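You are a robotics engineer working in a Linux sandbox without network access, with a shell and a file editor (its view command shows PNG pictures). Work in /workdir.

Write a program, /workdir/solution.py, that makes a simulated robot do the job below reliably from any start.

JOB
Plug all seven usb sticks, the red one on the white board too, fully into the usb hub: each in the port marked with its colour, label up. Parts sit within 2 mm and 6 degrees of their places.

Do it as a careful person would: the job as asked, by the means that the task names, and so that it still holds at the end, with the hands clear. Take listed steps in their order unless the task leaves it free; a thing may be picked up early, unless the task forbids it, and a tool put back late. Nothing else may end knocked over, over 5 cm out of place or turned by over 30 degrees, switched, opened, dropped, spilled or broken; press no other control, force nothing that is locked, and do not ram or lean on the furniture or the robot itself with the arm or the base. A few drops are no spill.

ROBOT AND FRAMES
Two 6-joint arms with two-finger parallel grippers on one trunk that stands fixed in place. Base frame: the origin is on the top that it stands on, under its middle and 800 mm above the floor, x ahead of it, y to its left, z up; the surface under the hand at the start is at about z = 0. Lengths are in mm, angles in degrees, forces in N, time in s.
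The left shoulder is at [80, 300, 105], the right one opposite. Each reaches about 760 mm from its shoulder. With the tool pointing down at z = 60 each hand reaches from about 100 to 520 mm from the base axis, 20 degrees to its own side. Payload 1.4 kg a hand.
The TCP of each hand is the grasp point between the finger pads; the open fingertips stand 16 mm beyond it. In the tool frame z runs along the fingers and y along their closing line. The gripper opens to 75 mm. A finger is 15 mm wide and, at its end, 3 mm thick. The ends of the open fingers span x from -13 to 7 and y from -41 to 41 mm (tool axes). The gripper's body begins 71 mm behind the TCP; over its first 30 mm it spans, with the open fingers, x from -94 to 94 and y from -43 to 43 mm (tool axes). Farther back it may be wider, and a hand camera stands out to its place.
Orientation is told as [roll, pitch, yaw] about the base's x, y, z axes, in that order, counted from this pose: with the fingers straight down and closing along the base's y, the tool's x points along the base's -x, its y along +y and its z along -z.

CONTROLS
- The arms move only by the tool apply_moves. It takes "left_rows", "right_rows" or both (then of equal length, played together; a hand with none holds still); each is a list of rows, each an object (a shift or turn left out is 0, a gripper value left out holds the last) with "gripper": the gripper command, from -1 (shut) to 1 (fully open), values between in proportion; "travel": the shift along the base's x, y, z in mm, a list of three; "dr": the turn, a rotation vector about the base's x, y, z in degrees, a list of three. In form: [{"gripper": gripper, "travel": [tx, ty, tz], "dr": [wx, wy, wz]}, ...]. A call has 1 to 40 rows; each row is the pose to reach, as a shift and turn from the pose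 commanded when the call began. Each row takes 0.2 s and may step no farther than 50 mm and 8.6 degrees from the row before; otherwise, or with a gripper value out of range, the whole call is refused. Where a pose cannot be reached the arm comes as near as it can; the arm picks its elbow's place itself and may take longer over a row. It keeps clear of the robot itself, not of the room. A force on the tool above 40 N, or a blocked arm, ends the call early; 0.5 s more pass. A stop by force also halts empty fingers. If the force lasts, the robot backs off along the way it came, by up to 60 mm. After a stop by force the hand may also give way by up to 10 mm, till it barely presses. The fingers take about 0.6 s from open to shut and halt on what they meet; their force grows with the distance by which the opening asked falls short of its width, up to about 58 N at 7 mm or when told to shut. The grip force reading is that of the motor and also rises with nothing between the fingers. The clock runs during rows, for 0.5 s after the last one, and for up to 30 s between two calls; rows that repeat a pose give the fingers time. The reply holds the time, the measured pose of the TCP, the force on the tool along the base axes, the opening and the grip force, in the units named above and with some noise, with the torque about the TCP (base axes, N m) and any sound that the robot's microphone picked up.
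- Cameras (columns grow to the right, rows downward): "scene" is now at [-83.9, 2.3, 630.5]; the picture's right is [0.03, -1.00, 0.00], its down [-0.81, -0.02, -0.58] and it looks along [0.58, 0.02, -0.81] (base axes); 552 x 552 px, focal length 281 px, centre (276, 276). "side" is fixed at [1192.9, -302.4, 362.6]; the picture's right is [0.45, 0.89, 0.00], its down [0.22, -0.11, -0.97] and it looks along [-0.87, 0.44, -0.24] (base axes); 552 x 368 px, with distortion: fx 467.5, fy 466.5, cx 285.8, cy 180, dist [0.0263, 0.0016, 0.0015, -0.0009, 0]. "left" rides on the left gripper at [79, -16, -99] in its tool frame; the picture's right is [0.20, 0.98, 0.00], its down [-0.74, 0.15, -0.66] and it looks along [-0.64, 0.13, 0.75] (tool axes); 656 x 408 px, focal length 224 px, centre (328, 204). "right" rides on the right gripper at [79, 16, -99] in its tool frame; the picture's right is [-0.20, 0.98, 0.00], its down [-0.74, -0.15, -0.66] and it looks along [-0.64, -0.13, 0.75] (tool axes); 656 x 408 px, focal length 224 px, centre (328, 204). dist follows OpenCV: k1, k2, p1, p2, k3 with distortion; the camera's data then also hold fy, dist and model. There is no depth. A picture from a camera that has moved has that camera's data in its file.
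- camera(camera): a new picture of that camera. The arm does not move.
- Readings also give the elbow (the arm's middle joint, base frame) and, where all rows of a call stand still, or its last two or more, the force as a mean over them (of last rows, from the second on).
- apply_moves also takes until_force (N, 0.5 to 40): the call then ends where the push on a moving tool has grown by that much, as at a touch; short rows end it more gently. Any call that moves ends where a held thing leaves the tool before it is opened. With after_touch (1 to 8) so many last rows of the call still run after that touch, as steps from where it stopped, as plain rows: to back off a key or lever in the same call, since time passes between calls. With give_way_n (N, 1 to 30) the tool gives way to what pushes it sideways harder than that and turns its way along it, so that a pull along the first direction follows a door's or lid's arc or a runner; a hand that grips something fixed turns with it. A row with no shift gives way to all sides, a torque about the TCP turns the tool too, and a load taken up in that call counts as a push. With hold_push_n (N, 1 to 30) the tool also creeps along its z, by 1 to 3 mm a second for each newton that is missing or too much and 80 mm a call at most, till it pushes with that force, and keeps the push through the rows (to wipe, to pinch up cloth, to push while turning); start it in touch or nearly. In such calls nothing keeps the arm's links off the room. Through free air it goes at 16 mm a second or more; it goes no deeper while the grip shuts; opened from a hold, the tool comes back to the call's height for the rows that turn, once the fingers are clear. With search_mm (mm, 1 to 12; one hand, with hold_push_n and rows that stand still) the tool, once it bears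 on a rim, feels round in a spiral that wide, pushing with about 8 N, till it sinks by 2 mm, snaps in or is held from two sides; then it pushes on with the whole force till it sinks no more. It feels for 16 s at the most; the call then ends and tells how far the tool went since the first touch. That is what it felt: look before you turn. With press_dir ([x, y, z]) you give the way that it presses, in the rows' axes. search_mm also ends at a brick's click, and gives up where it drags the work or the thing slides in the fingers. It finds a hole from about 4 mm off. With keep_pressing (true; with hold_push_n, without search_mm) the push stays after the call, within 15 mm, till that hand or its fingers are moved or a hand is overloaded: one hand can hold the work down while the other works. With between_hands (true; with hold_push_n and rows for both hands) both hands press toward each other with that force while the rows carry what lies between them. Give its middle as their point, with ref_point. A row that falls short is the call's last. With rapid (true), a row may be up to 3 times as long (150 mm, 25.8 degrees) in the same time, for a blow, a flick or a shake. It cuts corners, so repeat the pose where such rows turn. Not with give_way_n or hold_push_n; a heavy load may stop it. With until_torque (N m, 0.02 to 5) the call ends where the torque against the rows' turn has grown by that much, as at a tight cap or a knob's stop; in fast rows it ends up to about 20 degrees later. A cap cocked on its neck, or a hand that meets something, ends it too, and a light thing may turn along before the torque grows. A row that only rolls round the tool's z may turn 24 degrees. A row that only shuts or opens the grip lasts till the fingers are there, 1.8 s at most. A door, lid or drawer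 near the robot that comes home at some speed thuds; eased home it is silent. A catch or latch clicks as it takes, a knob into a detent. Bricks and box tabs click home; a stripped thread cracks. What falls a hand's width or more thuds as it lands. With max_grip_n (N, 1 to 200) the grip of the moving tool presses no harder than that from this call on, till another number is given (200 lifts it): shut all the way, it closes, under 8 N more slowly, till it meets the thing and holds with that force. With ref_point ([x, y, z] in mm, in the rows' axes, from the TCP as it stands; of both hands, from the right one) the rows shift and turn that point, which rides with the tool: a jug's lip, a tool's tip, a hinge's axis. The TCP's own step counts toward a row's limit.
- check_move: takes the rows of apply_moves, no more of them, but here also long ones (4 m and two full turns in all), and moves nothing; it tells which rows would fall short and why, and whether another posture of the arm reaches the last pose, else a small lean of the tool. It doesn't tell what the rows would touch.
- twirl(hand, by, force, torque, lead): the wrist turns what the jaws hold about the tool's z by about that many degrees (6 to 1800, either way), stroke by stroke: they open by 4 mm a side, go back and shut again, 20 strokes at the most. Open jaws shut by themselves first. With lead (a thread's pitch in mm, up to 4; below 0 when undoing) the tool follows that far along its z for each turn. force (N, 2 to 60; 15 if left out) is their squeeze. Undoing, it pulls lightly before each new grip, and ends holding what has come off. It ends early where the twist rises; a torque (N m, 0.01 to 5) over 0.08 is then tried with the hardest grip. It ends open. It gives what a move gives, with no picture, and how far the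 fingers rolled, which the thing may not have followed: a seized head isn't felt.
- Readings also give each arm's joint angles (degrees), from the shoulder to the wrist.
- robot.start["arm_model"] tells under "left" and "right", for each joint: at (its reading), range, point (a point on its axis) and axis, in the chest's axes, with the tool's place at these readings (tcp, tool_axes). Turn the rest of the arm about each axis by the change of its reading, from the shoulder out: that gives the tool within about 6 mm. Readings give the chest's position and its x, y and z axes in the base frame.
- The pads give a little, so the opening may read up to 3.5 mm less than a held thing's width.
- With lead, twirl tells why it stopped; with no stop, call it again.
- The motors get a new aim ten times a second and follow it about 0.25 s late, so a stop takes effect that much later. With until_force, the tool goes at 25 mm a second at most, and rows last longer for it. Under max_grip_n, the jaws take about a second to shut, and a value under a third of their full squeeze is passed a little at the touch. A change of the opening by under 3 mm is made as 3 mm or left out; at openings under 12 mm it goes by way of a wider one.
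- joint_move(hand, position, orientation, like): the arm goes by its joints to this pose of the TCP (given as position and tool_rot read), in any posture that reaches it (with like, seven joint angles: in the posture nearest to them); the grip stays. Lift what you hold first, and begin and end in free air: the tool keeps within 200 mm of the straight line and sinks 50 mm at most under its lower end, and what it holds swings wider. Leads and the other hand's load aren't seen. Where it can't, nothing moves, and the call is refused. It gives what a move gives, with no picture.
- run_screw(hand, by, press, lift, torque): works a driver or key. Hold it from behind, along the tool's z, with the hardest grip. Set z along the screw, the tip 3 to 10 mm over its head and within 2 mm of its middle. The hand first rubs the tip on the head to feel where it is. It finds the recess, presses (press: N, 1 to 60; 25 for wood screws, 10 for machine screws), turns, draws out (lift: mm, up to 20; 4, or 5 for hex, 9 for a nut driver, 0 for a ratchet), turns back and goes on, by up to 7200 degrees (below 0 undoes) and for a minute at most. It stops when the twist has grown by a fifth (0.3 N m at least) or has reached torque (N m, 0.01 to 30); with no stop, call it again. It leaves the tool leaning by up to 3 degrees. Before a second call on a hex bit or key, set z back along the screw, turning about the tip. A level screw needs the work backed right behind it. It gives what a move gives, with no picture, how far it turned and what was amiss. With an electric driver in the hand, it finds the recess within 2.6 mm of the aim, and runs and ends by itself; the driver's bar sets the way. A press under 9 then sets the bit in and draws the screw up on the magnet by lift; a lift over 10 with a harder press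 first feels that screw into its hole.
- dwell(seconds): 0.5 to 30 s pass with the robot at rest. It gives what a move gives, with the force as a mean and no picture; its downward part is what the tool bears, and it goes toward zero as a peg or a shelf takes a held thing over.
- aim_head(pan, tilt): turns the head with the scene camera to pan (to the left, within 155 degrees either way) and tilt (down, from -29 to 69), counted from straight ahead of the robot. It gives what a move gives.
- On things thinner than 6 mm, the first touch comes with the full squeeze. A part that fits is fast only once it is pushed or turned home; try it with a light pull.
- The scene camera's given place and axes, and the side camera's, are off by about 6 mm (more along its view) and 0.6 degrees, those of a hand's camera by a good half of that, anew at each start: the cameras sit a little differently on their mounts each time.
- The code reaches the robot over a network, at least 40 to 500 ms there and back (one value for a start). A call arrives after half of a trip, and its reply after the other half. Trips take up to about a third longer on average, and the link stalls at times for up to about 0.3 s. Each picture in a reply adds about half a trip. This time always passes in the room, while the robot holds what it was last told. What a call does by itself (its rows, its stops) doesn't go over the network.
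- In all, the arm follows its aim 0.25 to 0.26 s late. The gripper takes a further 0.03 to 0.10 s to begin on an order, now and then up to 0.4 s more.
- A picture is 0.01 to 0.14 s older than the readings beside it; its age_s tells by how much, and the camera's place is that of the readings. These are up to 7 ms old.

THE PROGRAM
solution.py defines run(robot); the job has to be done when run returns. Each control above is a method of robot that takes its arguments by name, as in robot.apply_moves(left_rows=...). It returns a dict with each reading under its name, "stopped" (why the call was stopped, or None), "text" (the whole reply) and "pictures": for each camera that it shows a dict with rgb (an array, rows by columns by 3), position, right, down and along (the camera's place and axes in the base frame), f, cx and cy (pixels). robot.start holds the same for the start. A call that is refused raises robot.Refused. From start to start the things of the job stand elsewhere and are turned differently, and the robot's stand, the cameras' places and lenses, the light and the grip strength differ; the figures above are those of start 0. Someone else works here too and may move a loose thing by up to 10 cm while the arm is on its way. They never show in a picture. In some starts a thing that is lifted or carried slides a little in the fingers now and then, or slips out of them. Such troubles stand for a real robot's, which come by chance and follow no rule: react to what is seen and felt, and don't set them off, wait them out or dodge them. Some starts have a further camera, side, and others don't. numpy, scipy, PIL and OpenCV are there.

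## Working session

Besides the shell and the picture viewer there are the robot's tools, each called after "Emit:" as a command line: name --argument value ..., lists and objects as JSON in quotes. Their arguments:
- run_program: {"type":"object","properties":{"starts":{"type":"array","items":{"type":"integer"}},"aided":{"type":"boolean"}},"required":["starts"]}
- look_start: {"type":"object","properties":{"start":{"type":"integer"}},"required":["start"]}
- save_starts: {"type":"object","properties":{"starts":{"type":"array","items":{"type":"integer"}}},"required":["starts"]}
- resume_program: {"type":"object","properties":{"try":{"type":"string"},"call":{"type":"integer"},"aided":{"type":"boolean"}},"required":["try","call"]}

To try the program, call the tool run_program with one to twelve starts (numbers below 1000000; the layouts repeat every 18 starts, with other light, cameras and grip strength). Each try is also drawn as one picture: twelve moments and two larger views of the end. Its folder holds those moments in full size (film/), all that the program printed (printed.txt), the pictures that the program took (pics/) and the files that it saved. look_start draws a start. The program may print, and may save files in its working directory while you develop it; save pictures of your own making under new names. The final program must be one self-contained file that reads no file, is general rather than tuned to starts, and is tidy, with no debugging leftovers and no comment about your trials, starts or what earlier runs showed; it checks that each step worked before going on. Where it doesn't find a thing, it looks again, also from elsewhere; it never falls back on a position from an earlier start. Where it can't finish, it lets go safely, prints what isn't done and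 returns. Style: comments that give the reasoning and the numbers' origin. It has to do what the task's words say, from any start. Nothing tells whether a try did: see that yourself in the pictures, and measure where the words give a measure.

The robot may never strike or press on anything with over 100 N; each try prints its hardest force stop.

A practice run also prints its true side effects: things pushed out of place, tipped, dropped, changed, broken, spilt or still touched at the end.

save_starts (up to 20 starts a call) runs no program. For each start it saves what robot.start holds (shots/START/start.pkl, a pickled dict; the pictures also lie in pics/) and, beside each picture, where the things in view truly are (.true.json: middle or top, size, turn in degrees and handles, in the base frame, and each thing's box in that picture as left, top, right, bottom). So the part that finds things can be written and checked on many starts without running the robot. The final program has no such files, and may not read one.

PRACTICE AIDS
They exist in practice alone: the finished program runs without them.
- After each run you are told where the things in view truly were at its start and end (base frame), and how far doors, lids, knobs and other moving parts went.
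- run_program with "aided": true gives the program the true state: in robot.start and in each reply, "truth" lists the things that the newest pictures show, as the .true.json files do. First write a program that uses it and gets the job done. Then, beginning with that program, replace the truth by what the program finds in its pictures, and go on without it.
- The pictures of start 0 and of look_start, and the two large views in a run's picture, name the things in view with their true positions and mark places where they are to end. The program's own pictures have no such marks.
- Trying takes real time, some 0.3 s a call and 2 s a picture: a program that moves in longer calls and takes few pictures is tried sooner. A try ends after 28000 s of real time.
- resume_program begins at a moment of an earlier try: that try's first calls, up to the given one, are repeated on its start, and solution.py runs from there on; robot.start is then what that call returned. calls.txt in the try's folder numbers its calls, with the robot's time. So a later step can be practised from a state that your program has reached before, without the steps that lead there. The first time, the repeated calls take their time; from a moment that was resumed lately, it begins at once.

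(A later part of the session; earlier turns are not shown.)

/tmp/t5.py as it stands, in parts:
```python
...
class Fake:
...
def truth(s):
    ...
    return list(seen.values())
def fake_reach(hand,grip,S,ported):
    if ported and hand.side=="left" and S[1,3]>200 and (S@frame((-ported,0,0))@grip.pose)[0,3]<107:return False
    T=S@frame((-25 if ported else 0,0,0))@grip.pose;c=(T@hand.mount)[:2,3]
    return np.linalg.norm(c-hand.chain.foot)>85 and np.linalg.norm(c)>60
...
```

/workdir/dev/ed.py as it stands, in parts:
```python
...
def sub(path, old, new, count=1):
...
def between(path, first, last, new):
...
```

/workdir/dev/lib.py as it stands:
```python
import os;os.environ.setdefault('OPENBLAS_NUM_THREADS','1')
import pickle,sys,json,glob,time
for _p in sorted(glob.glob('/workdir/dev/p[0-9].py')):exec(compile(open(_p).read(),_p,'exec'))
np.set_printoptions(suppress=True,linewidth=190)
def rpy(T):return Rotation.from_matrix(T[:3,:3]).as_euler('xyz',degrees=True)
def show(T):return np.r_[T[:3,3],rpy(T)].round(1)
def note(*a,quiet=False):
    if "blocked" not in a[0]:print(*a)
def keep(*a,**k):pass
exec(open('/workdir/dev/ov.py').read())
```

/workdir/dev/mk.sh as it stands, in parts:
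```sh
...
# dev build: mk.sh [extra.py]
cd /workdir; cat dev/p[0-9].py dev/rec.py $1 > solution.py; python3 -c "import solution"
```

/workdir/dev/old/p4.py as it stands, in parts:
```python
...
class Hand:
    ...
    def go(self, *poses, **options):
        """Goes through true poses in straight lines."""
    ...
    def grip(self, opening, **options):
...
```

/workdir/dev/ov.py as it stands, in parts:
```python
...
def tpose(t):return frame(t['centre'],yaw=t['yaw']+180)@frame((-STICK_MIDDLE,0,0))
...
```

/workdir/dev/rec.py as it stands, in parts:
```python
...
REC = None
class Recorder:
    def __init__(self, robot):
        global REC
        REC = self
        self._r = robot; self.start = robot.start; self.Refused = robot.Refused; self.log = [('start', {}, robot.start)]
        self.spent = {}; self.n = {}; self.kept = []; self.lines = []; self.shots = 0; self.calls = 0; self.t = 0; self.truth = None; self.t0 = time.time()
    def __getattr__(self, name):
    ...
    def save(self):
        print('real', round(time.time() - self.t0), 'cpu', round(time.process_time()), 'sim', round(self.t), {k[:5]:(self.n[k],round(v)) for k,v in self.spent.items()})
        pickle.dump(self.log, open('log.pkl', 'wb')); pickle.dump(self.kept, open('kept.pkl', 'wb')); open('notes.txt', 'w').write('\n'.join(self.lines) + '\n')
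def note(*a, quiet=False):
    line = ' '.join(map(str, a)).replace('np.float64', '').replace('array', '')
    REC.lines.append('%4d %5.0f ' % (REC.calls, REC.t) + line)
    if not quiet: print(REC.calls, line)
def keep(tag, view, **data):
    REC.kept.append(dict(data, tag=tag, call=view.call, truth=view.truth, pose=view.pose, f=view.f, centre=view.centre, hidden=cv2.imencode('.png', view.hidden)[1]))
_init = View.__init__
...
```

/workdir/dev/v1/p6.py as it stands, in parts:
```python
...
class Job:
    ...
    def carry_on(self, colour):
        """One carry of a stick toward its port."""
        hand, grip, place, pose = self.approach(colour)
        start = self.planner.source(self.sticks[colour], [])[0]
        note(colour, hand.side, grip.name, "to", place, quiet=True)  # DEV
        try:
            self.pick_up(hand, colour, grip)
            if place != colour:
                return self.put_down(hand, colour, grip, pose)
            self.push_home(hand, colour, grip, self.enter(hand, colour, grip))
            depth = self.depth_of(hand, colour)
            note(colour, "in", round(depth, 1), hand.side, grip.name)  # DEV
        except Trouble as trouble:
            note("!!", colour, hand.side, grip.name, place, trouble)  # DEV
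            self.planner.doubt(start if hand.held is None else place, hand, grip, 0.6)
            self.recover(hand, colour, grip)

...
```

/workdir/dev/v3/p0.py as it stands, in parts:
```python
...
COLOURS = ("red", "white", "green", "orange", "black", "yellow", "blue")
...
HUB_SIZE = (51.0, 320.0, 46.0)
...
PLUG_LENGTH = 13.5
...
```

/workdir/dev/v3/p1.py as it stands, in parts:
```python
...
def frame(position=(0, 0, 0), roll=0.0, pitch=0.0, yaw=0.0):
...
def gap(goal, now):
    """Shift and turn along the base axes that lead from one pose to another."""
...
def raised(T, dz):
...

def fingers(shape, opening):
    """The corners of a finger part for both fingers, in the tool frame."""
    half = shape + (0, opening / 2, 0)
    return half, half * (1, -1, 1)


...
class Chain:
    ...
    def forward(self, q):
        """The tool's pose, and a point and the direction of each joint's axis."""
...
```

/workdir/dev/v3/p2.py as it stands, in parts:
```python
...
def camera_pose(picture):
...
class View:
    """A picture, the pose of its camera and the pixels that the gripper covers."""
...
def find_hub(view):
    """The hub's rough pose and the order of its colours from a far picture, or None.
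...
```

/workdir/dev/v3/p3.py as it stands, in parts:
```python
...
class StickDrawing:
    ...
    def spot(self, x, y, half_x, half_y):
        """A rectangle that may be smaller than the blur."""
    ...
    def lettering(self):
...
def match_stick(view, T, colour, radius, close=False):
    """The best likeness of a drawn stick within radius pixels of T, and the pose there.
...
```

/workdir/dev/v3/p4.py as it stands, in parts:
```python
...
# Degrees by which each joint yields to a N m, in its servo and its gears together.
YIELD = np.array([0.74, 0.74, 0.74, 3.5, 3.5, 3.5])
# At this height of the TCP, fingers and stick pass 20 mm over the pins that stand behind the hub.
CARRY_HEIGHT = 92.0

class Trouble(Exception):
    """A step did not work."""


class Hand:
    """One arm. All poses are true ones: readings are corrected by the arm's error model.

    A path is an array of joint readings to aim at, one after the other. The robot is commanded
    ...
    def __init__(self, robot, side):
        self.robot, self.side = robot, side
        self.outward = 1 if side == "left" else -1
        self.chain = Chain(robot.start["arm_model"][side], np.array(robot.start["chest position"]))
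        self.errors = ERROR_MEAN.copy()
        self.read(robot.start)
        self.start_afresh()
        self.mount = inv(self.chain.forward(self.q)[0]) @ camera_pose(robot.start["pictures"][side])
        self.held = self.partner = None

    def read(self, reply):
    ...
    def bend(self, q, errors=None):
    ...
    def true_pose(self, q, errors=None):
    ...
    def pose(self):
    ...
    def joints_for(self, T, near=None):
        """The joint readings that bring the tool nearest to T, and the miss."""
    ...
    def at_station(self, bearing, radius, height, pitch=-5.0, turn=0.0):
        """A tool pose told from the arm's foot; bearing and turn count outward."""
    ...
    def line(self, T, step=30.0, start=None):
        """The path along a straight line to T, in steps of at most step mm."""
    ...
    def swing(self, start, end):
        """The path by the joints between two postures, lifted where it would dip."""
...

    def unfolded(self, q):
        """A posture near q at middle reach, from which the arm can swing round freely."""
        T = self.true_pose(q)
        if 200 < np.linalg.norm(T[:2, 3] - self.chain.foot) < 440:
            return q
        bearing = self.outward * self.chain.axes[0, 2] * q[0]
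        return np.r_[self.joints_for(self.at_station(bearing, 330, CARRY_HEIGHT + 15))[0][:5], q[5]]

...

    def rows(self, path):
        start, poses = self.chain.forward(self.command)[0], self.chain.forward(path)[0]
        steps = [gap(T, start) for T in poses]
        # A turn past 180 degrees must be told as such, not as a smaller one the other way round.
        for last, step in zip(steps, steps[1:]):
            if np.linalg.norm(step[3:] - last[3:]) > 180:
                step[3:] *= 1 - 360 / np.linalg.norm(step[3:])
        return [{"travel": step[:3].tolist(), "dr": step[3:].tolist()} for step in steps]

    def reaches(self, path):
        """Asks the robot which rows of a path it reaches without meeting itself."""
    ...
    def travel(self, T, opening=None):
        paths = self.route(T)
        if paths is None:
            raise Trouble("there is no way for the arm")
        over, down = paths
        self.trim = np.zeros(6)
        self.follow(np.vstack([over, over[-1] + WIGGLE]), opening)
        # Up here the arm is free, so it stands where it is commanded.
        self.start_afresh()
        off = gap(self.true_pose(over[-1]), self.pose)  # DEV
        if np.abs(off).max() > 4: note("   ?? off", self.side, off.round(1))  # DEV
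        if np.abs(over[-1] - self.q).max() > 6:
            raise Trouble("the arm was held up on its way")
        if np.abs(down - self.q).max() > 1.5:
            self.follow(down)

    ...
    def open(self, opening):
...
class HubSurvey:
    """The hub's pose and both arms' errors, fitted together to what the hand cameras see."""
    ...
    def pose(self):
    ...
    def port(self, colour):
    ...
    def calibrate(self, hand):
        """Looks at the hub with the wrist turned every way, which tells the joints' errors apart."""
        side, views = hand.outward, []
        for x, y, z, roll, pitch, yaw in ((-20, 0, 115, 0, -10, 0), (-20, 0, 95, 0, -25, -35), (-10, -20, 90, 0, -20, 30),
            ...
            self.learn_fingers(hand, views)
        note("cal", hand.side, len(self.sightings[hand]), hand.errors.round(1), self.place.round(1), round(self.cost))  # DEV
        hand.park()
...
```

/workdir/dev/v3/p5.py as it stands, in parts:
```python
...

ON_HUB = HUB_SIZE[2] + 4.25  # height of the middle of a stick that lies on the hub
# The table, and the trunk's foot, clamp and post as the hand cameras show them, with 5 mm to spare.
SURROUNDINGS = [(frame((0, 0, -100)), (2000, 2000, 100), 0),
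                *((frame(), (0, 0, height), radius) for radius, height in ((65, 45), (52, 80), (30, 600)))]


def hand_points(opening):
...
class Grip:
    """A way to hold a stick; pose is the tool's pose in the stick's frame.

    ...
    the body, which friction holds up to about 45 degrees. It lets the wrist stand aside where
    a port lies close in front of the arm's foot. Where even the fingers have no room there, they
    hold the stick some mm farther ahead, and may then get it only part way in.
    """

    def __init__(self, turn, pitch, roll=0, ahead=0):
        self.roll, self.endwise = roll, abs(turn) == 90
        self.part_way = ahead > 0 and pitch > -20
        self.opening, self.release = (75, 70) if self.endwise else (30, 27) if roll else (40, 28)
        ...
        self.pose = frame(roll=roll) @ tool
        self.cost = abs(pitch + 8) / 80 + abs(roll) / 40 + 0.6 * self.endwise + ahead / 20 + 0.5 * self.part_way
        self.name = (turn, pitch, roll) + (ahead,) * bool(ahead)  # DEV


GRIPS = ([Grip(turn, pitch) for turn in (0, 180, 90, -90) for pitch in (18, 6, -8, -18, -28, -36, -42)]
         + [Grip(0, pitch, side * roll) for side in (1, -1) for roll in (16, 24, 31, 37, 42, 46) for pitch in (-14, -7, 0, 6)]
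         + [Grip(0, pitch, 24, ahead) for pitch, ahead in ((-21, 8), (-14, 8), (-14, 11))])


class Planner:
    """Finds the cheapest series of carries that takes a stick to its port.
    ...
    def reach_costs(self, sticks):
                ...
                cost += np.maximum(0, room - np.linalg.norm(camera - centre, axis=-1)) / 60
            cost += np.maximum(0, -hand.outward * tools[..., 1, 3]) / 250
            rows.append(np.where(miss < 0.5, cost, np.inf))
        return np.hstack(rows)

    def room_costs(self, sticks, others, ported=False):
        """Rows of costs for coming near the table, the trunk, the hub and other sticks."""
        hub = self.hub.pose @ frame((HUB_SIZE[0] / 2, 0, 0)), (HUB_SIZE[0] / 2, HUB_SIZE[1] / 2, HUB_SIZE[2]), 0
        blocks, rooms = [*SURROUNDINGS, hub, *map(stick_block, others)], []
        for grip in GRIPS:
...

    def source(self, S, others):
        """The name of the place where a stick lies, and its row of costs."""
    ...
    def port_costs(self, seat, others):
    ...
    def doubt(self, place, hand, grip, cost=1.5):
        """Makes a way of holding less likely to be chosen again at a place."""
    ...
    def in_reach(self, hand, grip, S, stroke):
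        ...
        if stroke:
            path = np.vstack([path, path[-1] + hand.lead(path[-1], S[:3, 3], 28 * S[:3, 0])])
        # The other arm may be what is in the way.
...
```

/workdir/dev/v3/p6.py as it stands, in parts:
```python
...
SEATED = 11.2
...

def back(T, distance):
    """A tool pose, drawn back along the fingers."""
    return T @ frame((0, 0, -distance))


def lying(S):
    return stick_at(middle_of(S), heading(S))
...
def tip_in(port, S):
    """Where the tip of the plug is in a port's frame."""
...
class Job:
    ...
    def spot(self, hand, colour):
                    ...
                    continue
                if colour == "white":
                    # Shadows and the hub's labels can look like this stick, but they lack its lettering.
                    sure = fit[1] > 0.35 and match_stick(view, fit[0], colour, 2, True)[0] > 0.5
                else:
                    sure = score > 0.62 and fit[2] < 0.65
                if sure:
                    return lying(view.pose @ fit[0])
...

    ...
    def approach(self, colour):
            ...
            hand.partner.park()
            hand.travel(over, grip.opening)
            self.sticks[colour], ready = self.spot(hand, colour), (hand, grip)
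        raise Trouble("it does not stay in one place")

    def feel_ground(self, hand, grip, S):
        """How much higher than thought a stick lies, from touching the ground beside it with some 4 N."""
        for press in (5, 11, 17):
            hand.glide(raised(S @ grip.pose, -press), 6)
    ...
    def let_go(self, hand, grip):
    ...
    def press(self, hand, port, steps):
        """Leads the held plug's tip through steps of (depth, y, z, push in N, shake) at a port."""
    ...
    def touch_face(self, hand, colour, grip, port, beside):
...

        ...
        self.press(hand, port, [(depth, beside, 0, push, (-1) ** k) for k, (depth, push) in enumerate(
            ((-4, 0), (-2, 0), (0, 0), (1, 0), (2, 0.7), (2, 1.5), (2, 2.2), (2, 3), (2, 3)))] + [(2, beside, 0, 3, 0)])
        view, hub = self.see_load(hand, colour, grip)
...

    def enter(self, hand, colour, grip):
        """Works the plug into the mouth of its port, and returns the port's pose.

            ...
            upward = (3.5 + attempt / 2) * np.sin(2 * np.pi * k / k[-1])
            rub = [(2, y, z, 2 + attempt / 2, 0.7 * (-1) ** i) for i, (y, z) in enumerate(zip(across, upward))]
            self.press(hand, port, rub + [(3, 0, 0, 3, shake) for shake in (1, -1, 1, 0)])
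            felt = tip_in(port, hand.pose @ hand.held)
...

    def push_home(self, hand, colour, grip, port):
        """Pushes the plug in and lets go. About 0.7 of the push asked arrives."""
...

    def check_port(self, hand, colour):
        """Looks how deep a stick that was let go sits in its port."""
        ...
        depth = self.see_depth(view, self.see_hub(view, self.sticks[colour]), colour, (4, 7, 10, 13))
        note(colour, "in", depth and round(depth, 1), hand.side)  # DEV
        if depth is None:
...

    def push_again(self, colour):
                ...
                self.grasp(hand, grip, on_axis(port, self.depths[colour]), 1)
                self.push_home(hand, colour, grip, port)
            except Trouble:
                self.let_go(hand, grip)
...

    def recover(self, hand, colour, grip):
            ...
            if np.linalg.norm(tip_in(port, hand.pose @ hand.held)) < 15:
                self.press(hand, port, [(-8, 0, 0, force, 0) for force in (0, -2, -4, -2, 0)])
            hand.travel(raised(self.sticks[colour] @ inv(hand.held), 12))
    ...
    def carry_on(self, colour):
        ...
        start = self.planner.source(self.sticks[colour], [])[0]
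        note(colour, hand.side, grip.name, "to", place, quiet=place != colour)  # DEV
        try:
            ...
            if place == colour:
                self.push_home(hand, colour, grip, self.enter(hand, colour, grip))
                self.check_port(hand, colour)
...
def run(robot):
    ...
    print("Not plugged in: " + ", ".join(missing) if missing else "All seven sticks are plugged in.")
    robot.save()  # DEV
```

```bash
cd /workdir && cat > /tmp/ed1.py <<'E'
import sys;sys.path.insert(0,'/workdir/dev')
from ed import *
P1,P4,P5,P6='dev/p1.py','dev/p4.py','dev/p5.py','dev/p6.py'
sub(P4,'YIELD = np.array([0.74, 0.74, 0.74, 3.5, 3.5, 3.5])','YIELD = np.array([0.8, 0.8, 0.8, 5.9, 5.9, 5.9])')
between(P4,'    def unfolded(self, q):','    def rows(self, path):','''    def ways_up(self, q):
        """Pairs of paths, up from the posture q and on to where the arm can swing round freely."""
        T = self.true_pose(q)
        # That is at middle reach and well away from the trunk, which stands 100 degrees inward.
        bearing = self.outward * self.chain.axes[0, 2] * q[0]
        is_free = bearing > -46 and 200 < np.linalg.norm(T[:2, 3] - self.chain.foot) < 440
        free = np.r_[self.joints_for(self.at_station(max(bearing, -45), 330, CARRY_HEIGHT + 15))[0][:5], q[5]]
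        # Close to its own foot the arm cannot rise so high; there it is enough to clear the hub.
        for rise in sorted({max(0.0, height - T[2, 3]) for height in (CARRY_HEIGHT, HUB_SIZE[2] + 24)}, reverse=True):
            for top in (raised(T, rise), back(T, rise / max(0.7, -T[2, 2])))[:1 + (rise > 5)]:
                up = np.vstack([q, self.line(top, start=q)])
                yield up, up[-1:] if is_free else np.vstack([up[-1], self.swing(up[-1], free)])

    def way_out(self):
        """The first of the ways up that the robot can follow from here, or else what it can of the last."""
        if self.known_way is None or self.known_way[0] is not self.aim:
            for path in map(np.vstack, self.ways_up(self.aim)):
                reached = self.reaches(path)
                if reached[1:].all():
                    break
            if not reached[1:].all(): note("   ?? no clean way out", self.side, reached * 1)  # DEV
            reached[-1] = True
            self.known_way = self.aim, path[reached]
        return self.known_way[1]

    def route(self, T, then=()):
        """Paths over everything on the table and down to T, or None if the robot cannot follow any.

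        The path then must also be in reach from there.
        """
        goal, miss = self.joints_for(T)
        if miss > 15:
            return None
        out = self.way_out()
        for up, aside in self.ways_up(goal):
            across = self.swing(out[-1], aside[-1])
            # The robot checks 40 rows at a time, so the parts in the air are thinned.
            ending = np.vstack([thinned(aside[::-1], 14), up[::-1], *then])
            reached = self.reaches(np.vstack([thinned(np.vstack([out, across]), 38 - len(ending)), ending]))[-len(ending):]
            if reached.all():
                return np.vstack([out, across, aside[::-1]]), up[::-1]
            if not reached[-1 - len(then):].all():
                break
        return None

''')
sub(P4,'self.held = self.partner = None','self.held = self.partner = self.known_way = None')
sub(P4,'''        off = gap(self.true_pose(over[-1]), self.pose)  # DEV
        if np.abs(off).max() > 4: note("   ?? off", self.side, off.round(1))  # DEV
        if np.abs(over[-1] - self.q).max() > 6:''','''        off = gap(self.true_pose(over[-1]), self.pose)  # DEV
        if np.abs(off).max() > 4: note("   ?? off", self.side, off.round(1), quiet=np.abs(off).max() < 12)  # DEV
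        if np.abs(gap(self.true_pose(over[-1]), self.pose)).max() > 25:''')
sub(P4,'''class Trouble(Exception):
    """A step did not work."""
''','''class Trouble(Exception):
    """A step did not work."""


def thinned(path, count):
    return path[np.linspace(0, len(path) - 1, min(len(path), count)).astype(int)]
''')
sub(P6,'''def back(T, distance):
    """A tool pose, drawn back along the fingers."""
    return T @ frame((0, 0, -distance))


''','')
sub(P1,'''def fingers(shape, opening):''','''def back(T, distance):
    """A tool pose, drawn back along the fingers."""
    return T @ frame((0, 0, -distance))


def fingers(shape, opening):''')

# planner
sub(P5,'''# The table, and the trunk's foot, clamp and post as the hand cameras show them, with 5 mm to spare.
SURROUNDINGS = [(frame((0, 0, -100)), (2000, 2000, 100), 0),
                *((frame(), (0, 0, height), radius) for radius, height in ((65, 45), (52, 80), (30, 600)))]
''','''# The table, and the trunk's foot, clamp and post as the hand cameras show them, with 5 mm to spare.
SURROUNDINGS = [(frame((0, 0, -100)), (2000, 2000, 100), 0),
                *((frame(), (0, 0, height), radius) for radius, height in ((65, 45), (52, 80), (30, 600)))]
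FOOT_PLATE = (36, 100, 21)  # half sizes of the plate that an arm stands on
''')
sub(P5,'''        blocks, rooms = [*SURROUNDINGS, hub, *map(stick_block, others)], []''',
'''        plates = [(frame((*hand.chain.foot, 0)), FOOT_PLATE, 0) for hand in self.hub.hands]
        blocks, rooms = [*SURROUNDINGS, *plates, hub, *map(stick_block, others)], []''')
sub(P5,'''    a port lies close in front of the arm's foot. Where even the fingers have no room there, they
    hold the stick some mm farther ahead, and may then get it only part way in.''',
'''    a port lies close in front of the arm's foot. Where even the fingers have no room there, they
    hold the stick some mm farther ahead, and may then get it only part way in. A stick that lies
    close to an arm's foot is taken by whichever end is farther from it.''')
sub(P5,'self.part_way = ahead > 0 and pitch > -20','self.part_way = roll != 0 and ahead > 0 and pitch > -20')
sub(P5,'+ ahead / 20 + 0.5 * self.part_way','+ abs(ahead) / 20 + 0.5 * self.part_way')
sub(P5,'''for pitch, ahead in ((-21, 8), (-14, 8), (-14, 11))])''','''for pitch, ahead in ((-21, 8), (-14, 8), (-14, 11))]
         + [Grip(turn, pitch, 0, ahead) for turn, ahead in ((0, 15), (0, 29), (180, 9), (180, -16)) for pitch in (27, 18, 6, -8)])''')
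sub(P5,'''            cost += np.maximum(0, -hand.outward * tools[..., 1, 3]) / 250
            rows.append(np.where(miss < 0.5, cost, np.inf))''','''            cost += np.maximum(0, -hand.outward * tools[..., 1, 3]) / 250
            # The robot judges by its readings whether the arm clears the trunk's post, and they can be 20 mm off.
            joints = hand.chain.forward(q + hand.bend(q))[1][..., 2:, :2]
            from_post = np.linalg.norm(np.linspace(joints[..., :-1, :], joints[..., 1:, :], 9), axis=-1).min((0, -1))
            rows.append(np.where((miss < 0.5) & (from_post > 68), cost + np.maximum(0, 100 - from_post) / 40, np.inf))''')
sub(P5,'28 * S[:3, 0])])','PUSH * S[:3, 0])])')
sub(P5,'''ON_HUB = HUB_SIZE[2] + 4.25''','''PUSH = 18.0  # N; these plugs are home at about 14
ON_HUB = HUB_SIZE[2] + 4.25''')

# job
sub(P6,'''                    sure = score > 0.62 and fit[2] < 0.65
''','''                    sure = fit[2] < 0.65 and (score > 0.62 or close > 0.7)
''')
sub(P6,'''                if colour == "white":
                    # Shadows and the hub's labels can look like this stick, but they lack its lettering.
                    sure = fit[1] > 0.35 and match_stick(view, fit[0], colour, 2, True)[0] > 0.5''','''                close = match_stick(view, fit[0], colour, 2, True)[0]
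                if colour == "white":
                    # Shadows and the hub's labels can look like this stick, but they lack its lettering.
                    sure = fit[1] > 0.35 and close > 0.5''')
sub(P6,'''            hand.travel(over, grip.opening)
            self.sticks[colour], ready = self.spot(hand, colour), (hand, grip)''','''            try:
                hand.travel(over, grip.opening)
            except Trouble as trouble:  # DEV
                note("!! approach", colour, hand.side, grip.name, str(trouble)[:80])  # DEV
                self.planner.doubt(self.planner.source(self.sticks[colour], [])[0], hand, grip)
                continue
            self.sticks[colour], ready = self.spot(hand, colour), (hand, grip)''')
sub(P6,'((-4, 0), (-2, 0), (0, 0), (1, 0), (2, 0.7), (2, 1.5), (2, 2.2), (2, 3), (2, 3)))] + [(2, beside, 0, 3, 0)])',
 '((-4, 0), (-2, 0), (0, 0), (1, 0), (2, 0.5), (2, 1), (2, 1.5), (2, 2), (2, 2)))] + [(2, beside, 0, 2, 0)])')
sub(P6,'rub = [(2, y, z, 2 + attempt / 2, 0.7','rub = [(2, y, z, 1.3 + attempt / 3, 0.7')
sub(P6,'rub + [(3, 0, 0, 3, shake)','rub + [(3, 0, 0, 2, shake)')
sub(P6,'for force in (0, -2, -4, -2, 0)])','for force in (0, -1.5, -3, -1.5, 0)])')
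between(P6,'    def push_home(self','    def check_port(','''    def push_home(self, hand, colour, grip, port, pushes):
        """Pushes the plug in, with one force after the other till it feels home, and lets go."""
        self.depths[colour], self.sticks[colour] = 5, self.hub.pose @ self.hub.port(colour)
        depth = 8 if grip.part_way else PLUG_LENGTH
        for push in pushes:
            # Push and release share a call: an arm that ends a call far behind its aim counts as blocked.
            forces = np.r_[np.linspace(2, push, 10), [push] * 5, np.linspace(push, 0, 12)]
            try:
                self.press(hand, port, [(depth, 0, 0, force, (-1) ** k * (force > 0)) for k, force in enumerate(forces)])
            except Trouble as trouble:
                note("   !! push", trouble)  # DEV
                self.press(hand, port, [(tip_in(port, hand.pose @ hand.held)[0], 0, 0, 0, shake) for shake in (1, -1, 0)])
            felt = tip_in(port, hand.pose @ hand.held)[0]
            note("  pushed", colour, push, tip_in(port, hand.pose @ hand.held).round(1), hand.force, quiet=True)  # DEV
            if felt > PLUG_LENGTH - 1:
                break
        self.let_go(hand, grip)

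''')
sub(P6,'''                self.push_home(hand, colour, grip, port)
''','''                self.push_home(hand, colour, grip, port, (PUSH + 4, PUSH + 7))
''')
sub(P6,'''                self.push_home(hand, colour, grip, self.enter(hand, colour, grip))''','''                port = self.enter(hand, colour, grip)
                self.push_home(hand, colour, grip, port, (PUSH / 2,) if grip.part_way else (PUSH, PUSH + 4))''')
sub(P6,'''        note(colour, hand.side, grip.name, "to", place, quiet=place != colour)  # DEV''','''        note(colour, hand.side, grip.name, "to", place, quiet=True)  # DEV''')
sub(P6,'''        note(colour, "in", depth and round(depth, 1), hand.side)  # DEV''','''        note(colour, "in", depth and round(depth, 1), hand.side, quiet=(depth or 0) > SEATED)  # DEV''')
sub(P4,'''self.place.round(1), round(self.cost))  # DEV''','''self.place.round(1), round(self.cost), quiet=True)  # DEV''')
sub('dev/rec.py','''    if not quiet: print(REC.calls, line)''','''    if not quiet:
        REC.loud += 1
        if REC.loud < 12: print(REC.calls, line[:120])''')
sub('dev/rec.py','self.shots = 0;','self.shots = 0; self.loud = 0;')
sub('dev/rec.py',"round(self.t), {k[:5]:(self.n[k],round(v)) for k,v in self.spent.items()})","round(self.t), 'loud', self.loud)")
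sub(P6,'''    robot.save()  # DEV''','''    print({c[:2]: round(float(d), 1) for c, d in job.depths.items()})  # DEV
    robot.save()  # DEV''')
E
python3 /tmp/ed1.py && dev/mk.sh && cat dev/p3.py
```

```text
# ---------------------------------------------------------------------------- the sticks

def arc(x, y, half_x, half_y, first, last):
    angles = np.radians(np.linspace(first, last, 9))
    return np.c_[x + half_x * np.cos(angles), y + half_y * np.sin(angles)]


# The pen strokes of the white stick's label, in the stick's frame. That stick has the table's
# colour, so its lettering is most of what there is to see.
LETTERS = (arc(-9.75, 0, 2.25, 2.1, -130, 130), arc(-15.15, 0, 2.3, 2.1, 0, 360),
           np.r_[[(-19.05, 2.1), (-19.05, -2.1)], arc(-20.5, -0.9, 1.9, 1.2, 270, 90), [(-19.05, 0.3)]],
           np.array([(-24.0, -2.1), (-25.55, 0.3), (-25.55, 2.1), (-25.55, 0.3), (-27.1, -2.1)]))
STROKES = np.concatenate([np.stack([line[:-1], line[1:]], 1) for line in LETTERS])


def paper_of(colour):
    return np.array((1, 0.97, 0.75) if colour == "red" else (1, 1, 1))


def stick_corners(margin=0.0):
    return np.array([(x, y, z) for x in (-BODY_LENGTH - margin, PLUG_LENGTH + margin)
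                     for y in (-BODY_HALF_WIDTH - margin, BODY_HALF_WIDTH + margin)
                     for z in (-BODY_HALF_HEIGHT, BODY_HALF_HEIGHT)])


def stick_at(middle, yaw):
    return frame(middle, yaw=yaw) @ frame((-STICK_MIDDLE, 0, 0))


def middle_of(S):
    return carry(S, (STICK_MIDDLE, 0, 0))


class StickDrawing:
    """How much of each pixel the parts of a stick cover, for its pose T in the camera's frame."""

    def __init__(self, T, rays, colour, blur):
        self.level = on_plane(T, rays, 2, 0)
        self.rise = on_plane(T, rays, 2, 1) - self.level
        self.colour, self.blur = colour, blur
        top, low = BODY_HALF_HEIGHT, PLUG_HALF_HEIGHT
        top_edge, plug_top = self.body_edge(top), self.plug_edge(low)
        upper = np.minimum(top_edge, self.body_edge(low))
        whole = np.minimum(upper, np.minimum(self.body_edge(-0.6), self.body_edge(-3.3)))
        plug = np.minimum(plug_top, np.minimum(self.plug_edge(0), self.plug_edge(-low)))
        self.outline = np.minimum(whole, plug)
        # The body's upper half hides the plug, and the plug hides the body's lower half.
        upper, plug = cover(upper, blur), cover(plug, blur)
        self.plug, self.plug_top = plug * (1 - upper), cover(plug_top, blur) * (1 - upper)
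        self.body = upper + (cover(whole, blur) - upper) * (1 - plug)
        self.ground = 1 - self.body - self.plug
        self.top = cover(top_edge + 0.1, blur)
        # The picture's blur in mm, along and across the stick.
        self.smear = [blur * np.median(np.hypot(*np.gradient(c[::2, ::2]))) / 2 for c in self.at(0)]
        x, y = self.at(low)
        self.windows = self.spot(x - 7.4, np.abs(y) - 3.0, 0.85, 0.93) * (1 - upper)
        self.x, self.y = x, y = self.at(top)
        self.hole = self.spot(x + 39.35, y - 3.0, 1.0, 1.0)
        self.unknown, self.text = np.zeros(x.shape, bool), np.zeros(x.shape)
        if colour == "red":
            # Its label is a blank pad, 1.1 mm thick.
            pad = [rounded_box(a + 8.1, b, 7.75, 6.9, 1.0) for a, b in ((x, y), self.at(top + 1.1))]
            self.label = cover(np.minimum(*pad), blur)
            return
        self.label = cover(rounded_box(x - LABEL_X, y, 13.3, 6.8, 1.2), blur)
        self.text = 0.4 * self.spot(x - LABEL_X, y, 9.7, 2.6)
        if colour != "white":
            self.unknown = rounded_box(x - LABEL_X, y, 11.5, 4.8, 2.0) < 0
        elif np.mean(self.smear) < 1.3:
            self.text = 0.85 * self.lettering()

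    def at(self, z):
        return np.moveaxis((self.level + self.rise * z)[..., :2], -1, 0)

    def body_edge(self, z):
        x, y = self.at(z)
        half = BODY_LENGTH / 2
        return rounded_box(x + half, y, half, BODY_HALF_WIDTH, np.where(x < -half, 7.8, 2.4))

    def plug_edge(self, z):
        x, y = self.at(z)
        return rounded_box(x - PLUG_LENGTH / 2 + 1, y, PLUG_LENGTH / 2 + 1, PLUG_HALF_WIDTH, 0.3)

    def spot(self, x, y, half_x, half_y):
        """A rectangle that may be smaller than the blur."""
        return band(x, half_x, self.smear[0]) * band(y, half_y, self.smear[1])

    def lettering(self):
        smear = np.mean(self.smear)
        near = rounded_box(self.x - LABEL_X, self.y, 10.5, 2.7, 0) < 3 * smear
        points = np.c_[self.x[near], self.y[near]][:, None] - STROKES[:, 0]
        way = STROKES[:, 1] - STROKES[:, 0]
        share = np.clip((points * way).sum(-1) / (way ** 2).sum(-1), 0, 1)
        ink = np.zeros(near.shape)
        ink[near] = band(np.linalg.norm(points - share[..., None] * way, axis=-1).min(1), 0.45, smear)
        return ink

    def layers(self):
        """The stick's parts, with shading that changes round its sides and on the ground by them."""
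        u, v = (self.x - STICK_MIDDLE) / 30, self.y / 15
        sides = self.body - self.top
        shadow = self.ground * np.exp(-np.maximum(self.outline, 0) / 2)
        return np.stack([self.top, self.top * u, self.label, self.text, self.hole, self.plug, self.plug_top,
                         self.windows, *(part * k for part in (sides, shadow) for k in (1, u, v))], -1)

    def template(self, sigma):
        """The stick's usual contrast on a grey ground (a label's brightness is 1), and weights.

        The metal plug may mirror a lamp or the dark room, so it counts for little.
        """
        tint = np.array(TINT[self.colour])
        shadow = 0.3 * np.exp(-np.maximum(self.outline, 0) / 2.5)
        image = (0.6 * self.body + 0.4 * self.top - 0.7 * self.hole)[..., None] * tint
        image += self.label[..., None] * (paper_of(self.colour) - tint)
        greys = 0.85 * self.ground * (1 - shadow) - self.text + 0.6 * self.plug - 0.5 * self.windows
        weights = (self.outline < 4) * np.where(self.at(0)[0] < -0.5, 1, 0.15 if self.colour == "white" else 1)
        return (contrast(170 * np.maximum(image + greys[..., None], 0), np.ones(weights.shape), sigma),
                weights.astype(np.float32))


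def spot_sticks(view, colour, centre, reach, blind):
    """The likeliest poses of a stick within reach mm of centre and level with it.

    The picture is laid onto the plane of the stick's top, where only the heading is open.
    """
    camera = view.pose[:3, 3] - centre
    step = float(np.clip(np.linalg.norm(camera) / view.f * 1.3, 1.5, 2.6))
    half = int(38 / step)
    x_range, y_range = (centre[k] + np.array([-1, 1]) * (reach + half * step) for k in (0, 1))
    image, valid = view.flatten(centre[2] + BODY_HALF_HEIGHT, x_range, y_range, step, blind)
    if valid.mean() < 0.05:
        return []
    image = contrast(image, valid, 7 / step)
    grid = np.arange(-half, half + 1) * step
    rays = np.dstack([*np.meshgrid(grid, grid, indexing="ij"), np.full((len(grid),) * 2, BODY_HALF_HEIGHT)]) - camera
    yaws = np.arange(0, 360, 15)
    scores = [likeness(image, valid, *StickDrawing(stick_at(-camera, yaw), rays, colour, 0.9).template(7 / step))
              for yaw in yaws]
    scores, best = np.max(scores, 0), yaws[np.argmax(scores, 0)]
    rows, columns = np.nonzero((scores == cv2.dilate(scores, np.ones((half, half)))) & (scores > 0.3))
    peaks = sorted(zip(rows, columns), key=lambda at: -scores[at])[:3]
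    return [stick_at(centre + (i * step - reach, j * step - reach, 0), best[i, j]) for i, j in peaks]


def match_stick(view, T, colour, radius, close=False):
    """The best likeness of a drawn stick within radius pixels of T, and the pose there.

    From close by the pattern on its top is enough, so shadows and background can be left out.
    """
    box = view.box_round(view.project(T, stick_corners(9)))
    if box is None or T[2, 3] < 40:
        return 0.0, T
    drawing = StickDrawing(T, view.rays(box), colour, 0.9)
    sigma = 1.5 if close else min(5 * view.f / T[2, 3], 6)
    template, weights = drawing.template(sigma)
    if close:
        top = (drawing.body_edge(BODY_HALF_HEIGHT) < -1) & ~drawing.unknown
        weights = top * np.where(cut(view.hidden, box), 0.2, 1).astype(np.float32)
    wide = np.array(box) + (0, 0, 2 * radius, 2 * radius)
    image, valid = (cut(cv2.copyMakeBorder(a, *[radius] * 4, cv2.BORDER_CONSTANT), wide)
                    for a in (view.rgb, 1 - view.hidden))
    image = contrast(cv2.GaussianBlur(image, (0, 0), 0.6), valid, sigma)
    _, score, _, at = cv2.minMaxLoc(likeness(image, valid, template, weights))
    return score, frame((*((np.array(at) - radius) / view.f * T[2, 3]), 0)) @ T


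def at_known_distance(T, spread):
    """The stiffness for a stick at T that may move within spread, but not along the line of sight.

    One picture tells that distance only to some millimetres, and mostly too short.
    """
    middle = np.array([STICK_MIDDLE, 0, 0])
    sight = middle - inv(T)[:3, 3]
    sight /= np.linalg.norm(sight)
    return within(spread, np.r_[sight, np.radians(np.cross(middle, sight))])


def along_sight(S, camera, normal, distance):
    """The stick S, slid along the line of sight till it has moved by distance along normal."""
    sight = middle_of(S) - camera
    return frame(sight * distance / (sight @ normal)) @ S


def fit_stick(view, T, colour, stiffness, prior=None):
    """Fits a stick whose pose T is good to about two pixels, first in a blurred picture.

    Returns the pose in the camera's frame, how dark the lettering is (0 to about 1) and the
    misfit, or None if too little of the stick is in sight.
    """
    prior = T if prior is None else prior
    for blur in (1.6, 0.9):
        box = view.box_round(view.project(T, stick_corners(6)))
        if box is None:
            return None
        rays = view.rays(box)
        drawing = StickDrawing(T, rays, colour, blur)
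        mask = (drawing.outline < 1.5 + blur) & ~drawing.unknown
        seen = mask & (cut(view.hidden, box) == 0)
        if seen.sum() < max(60, 0.4 * mask.sum()):
            return None
        image = cv2.GaussianBlur(view.rgb, (0, 0), np.sqrt(blur ** 2 - BLUR ** 2))
        patch = (high_pass(cut(image, box), seen, 2 + blur)[seen],
                 lambda P: high_pass(StickDrawing(P, rays, colour, blur).layers(), seen, 2 + blur)[seen])
        T, _, [(paint, misfit)] = match_layers([patch], T, stiffness, prior, 6)
    return T, -paint[3].mean() / cut(image, box)[seen].mean(), misfit


def colour_of(view, T, guess):
    """The colour of the stick at T, from the hue of its body against that of its label."""
    box = view.box_round(view.project(T, stick_corners(4)))
    drawing = StickDrawing(T, view.rays(box), guess, 1.0)
    seen = (drawing.outline < 2) & ~drawing.unknown & (cut(view.hidden, box) == 0)
    layers = np.stack([drawing.top - drawing.label, drawing.label, drawing.body - drawing.top, drawing.text,
                       drawing.plug, drawing.ground], -1)[seen]
    body, label = np.linalg.solve(layers.T @ layers + 0.01 * np.eye(6), layers.T @ cut(view.rgb, box)[seen])[:2]
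    # The share of red, green and blue light that the body swallows; blur thins all three alike.
    swallowed = 1 - body / np.maximum(label / paper_of(guess), 1)
    if np.linalg.norm(swallowed) < 0.4:
        return "white"
    usual = {colour: 1 - np.array(tint) for colour, tint in TINT.items() if colour != "white"}
    return max(usual, key=lambda colour: usual[colour] @ swallowed / np.linalg.norm(usual[colour]))


def find_sticks(view, colour, centre, reach, blind=()):
    """Likeness and rough pose of the things round centre that look like this stick, best first."""
    found = []
    for S in spot_sticks(view, colour, np.array(centre, float), reach, blind):
        guesses = [inv(view.pose) @ stick_at(middle_of(S), heading(S) + turn) for turn in (-6, 0, 6, 174, 180, 186)]
        score, T = max((match_stick(view, T, colour, 4) for T in guesses), key=lambda match: match[0])
        if score > 0.4:
            found.append((score - 0.25 * (colour_of(view, T, colour) != colour), view.pose @ T))
    return sorted(found, key=lambda entry: -entry[0])
```

```bash
cd /workdir; sed -i 's/def fake_reach(hand,grip,S,ported):/def fake_reach(hand,grip,S,ported):/' /tmp/t5.py; python3 /tmp/t5.py 2 13 2>&1 | cut -c1-170
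```

```text
2 [210. 178.   1.] 5.1 0.25
  plan [('left', (-90, -28, 0), [-144.0, -45.0]), ('right', (0, -7, 31), 'red')]
  plan [('right', (180, -8, 0), [-144.0, -45.0]), ('left', (0, -14, 24), 'white')]
  plan [('left', (0, -8, 0), 'green')]
  plan [('left', (0, -8, 0), 'orange')]
  plan [('right', (0, -8, 0), 'black')]
  plan [('right', (0, -8, 0), 'yellow')]
  plan [('left', (0, -8, 0), 'blue')]
6.122807025909424
13 [150.  84.   1.] 4.8 0.27
  plan [('left', (0, -8, 0), [-114.0, -45.0]), ('right', (0, 0, 16), 'red')]
  plan [('left', (0, -8, 0), 'white')]
  plan [('right', (0, -8, 0), 'green')]
  plan [('right', (0, -8, 0), 'orange')]
  plan [('right', (180, -8, 0), [-126.0, 150.0]), ('right', (0, -8, 0), [-126.0, 45.0]), ('right', (0, -7, -16), 'black')]
NONE yellow
  plan [('right', (0, -8, 0), [-96.0, 30.0]), ('left', (0, -8, 0), 'blue')]
5.7612831592559814
```

```bash
cd /workdir && cat > /tmp/t31.py <<'E'
exec(open('/tmp/t5.py').read().split("if __name__")[0])
for s in range(18):
    st=pickle.load(open(f'/workdir/shots/{s}/start.pkl','rb'));rb=Fake(st);hands=[Hand(rb,x) for x in('left','right')]
    p=st['pictures']['scene'];hub=HubSurvey(hands,*find_hub(View(p,camera_pose(p))))
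    P=Planner.__new__(Planner);P.hub=hub;P.ways=[(h,g) for h in hands for g in GRIPS];P.places=[]
    out=[]
    for t in truth(s):
        row=P.source(tpose(t),[])[1];k=np.argsort(row)[:3]
        if row.min()>.55 and t['centre'][2]<10:out.append((t['centre'][:2],t['yaw'],int(np.isfinite(row).sum()),[(P.ways[i][0].side[0],P.ways[i][1].name,round(float(row[i]),1)) for i in k]))
    for o in out:print(s,*o)
E
python3 /tmp/t31.py 2>&1 | cut -c1-170
```

```text
4 [206.0, -278.0] -165.0 28 [('r', (0, 18, 0), 1.1), ('r', (0, 27, 0, 15), 1.4), ('r', (0, 6, 0), 1.4)]
9 [166.0, -224.0] 47.0 33 [('r', (180, 18, 0), 1.1), ('l', (0, -28, 0), 1.1), ('l', (0, -18, 0), 1.1)]
```

```bash
cd /workdir && cat > /tmp/t32.py <<'E'
exec(open('/tmp/t5.py').read().split("if __name__")[0])
s=13
st=pickle.load(open(f'/workdir/shots/{s}/start.pkl','rb'));rb=Fake(st);hands=[Hand(rb,x) for x in('left','right')]
p=st['pictures']['scene'];hub=HubSurvey(hands,*find_hub(View(p,camera_pose(p))));hub.place=np.array([158,78,0.])
P=Planner.__new__(Planner);P.hub=hub;P.ways=[(h,g) for h in hands for g in GRIPS];P.places=[]
for c in ('black','yellow','blue'):
    seat=hub.pose@hub.port(c)
    row=P.port_costs(seat,[hub.pose@hub.port(o) for o in COLOURS if o!=c]);k=np.argsort(row)[:8]
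    print(c,seat[:3,3],int(np.isfinite(row).sum()))
    for i in k:
        h,g=P.ways[i];q=h.joints_for(seat@frame((-20,0,0))@g.pose)[0];J=h.chain.forward(q+h.bend(q))[1][2:]
        print('  ',h.side[0],g.name,round(float(row[i]),1),J[:,:2].round().tolist())
E
python3 /tmp/t32.py 2>&1 | cut -c1-170; grep -h -E "to (yellow|blue|black)" runs/022_start121/notes.txt runs/022_start119/notes.txt
```

```text
black [158.  32.  23.] 13
   r (0, -7, -16) 0.9 [[89.0, -141.0], [132.0, 100.0], [135.0, 120.0], [133.0, 72.0]]
   r (0, 6, 0) 1.1 [[94.0, -193.0], [166.0, 34.0], [177.0, 70.0], [161.0, 32.0]]
   l (0, -7, -16) 1.2 [[52.0, 325.0], [122.0, 103.0], [140.0, 46.0], [133.0, 72.0]]
   l (0, 6, 0) 1.2 [[81.0, 246.0], [166.0, 29.0], [179.0, -5.0], [161.0, 32.0]]
   l (0, -14, -24) 1.3 [[44.0, 363.0], [101.0, 138.0], [117.0, 72.0], [117.0, 92.0]]
   r (0, -14, -16) 1.4 [[80.0, -143.0], [112.0, 100.0], [114.0, 120.0], [118.0, 73.0]]
   r (0, 0, -16) 1.4 [[97.0, -138.0], [151.0, 100.0], [155.0, 118.0], [147.0, 71.0]]
   l (0, -7, -24) 1.4 [[42.0, 352.0], [117.0, 135.0], [139.0, 71.0], [131.0, 91.0]]
yellow [158. -14.  23.] 11
   l (0, 6, 0) 1.2 [[91.0, 208.0], [166.0, -16.0], [178.0, -51.0], [161.0, -14.0]]
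   r (0, 6, 0) 1.3 [[85.0, -231.0], [166.0, -11.0], [179.0, 23.0], [161.0, -14.0]]
   l (0, 0, 16) 1.6 [[95.0, 154.0], [152.0, -82.0], [156.0, -100.0], [147.0, -53.0]]
   r (0, -7, 24) 1.8 [[49.0, -334.0], [118.0, -117.0], [138.0, -53.0], [131.0, -73.0]]
   r (0, 0, -16) 1.8 [[92.0, -177.0], [152.0, 54.0], [157.0, 71.0], [147.0, 25.0]]
   r (0, 0, 16) 1.8 [[61.0, -296.0], [140.0, -81.0], [160.0, -27.0], [147.0, -53.0]]
   l (0, -7, 24) 2.0 [[90.0, 126.0], [132.0, -115.0], [133.0, -123.0], [131.0, -73.0]]
   l (0, 0, -16) 2.0 [[70.0, 271.0], [141.0, 53.0], [159.0, -2.0], [147.0, 25.0]]
blue [158. -60.  23.] 37
   l (0, -8, 0) 0.4 [[83.0, 180.0], [128.0, -58.0], [136.0, -99.0], [133.0, -60.0]]
   r (0, -8, 0) 0.6 [[63.0, -290.0], [127.0, -63.0], [139.0, -22.0], [133.0, -60.0]]
   l (0, -18, 0) 0.6 [[72.0, 184.0], [96.0, -58.0], [101.0, -99.0], [108.0, -60.0]]
   r (0, -7, 24) 0.7 [[28.0, -380.0], [115.0, -162.0], [140.0, -100.0], [131.0, -119.0]]
   r (0, -7, 16) 0.7 [[41.0, -352.0], [121.0, -131.0], [141.0, -74.0], [133.0, -100.0]]
   r (0, -7, 31) 0.8 [[15.0, -401.0], [110.0, -187.0], [139.0, -121.0], [130.0, -134.0]]
   r (0, -14, 16) 0.8 [[44.0, -363.0], [103.0, -134.0], [119.0, -74.0], [118.0, -101.0]]
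   r (0, -14, 24) 0.8 [[33.0, -394.0], [99.0, -166.0], [118.0, -100.0], [117.0, -120.0]]
  63   218 black left (0, 6, 0) to black
 221   586 yellow left (0, 6, 0) to yellow
  60   214 blue right (0, -8, 0) to blue
```

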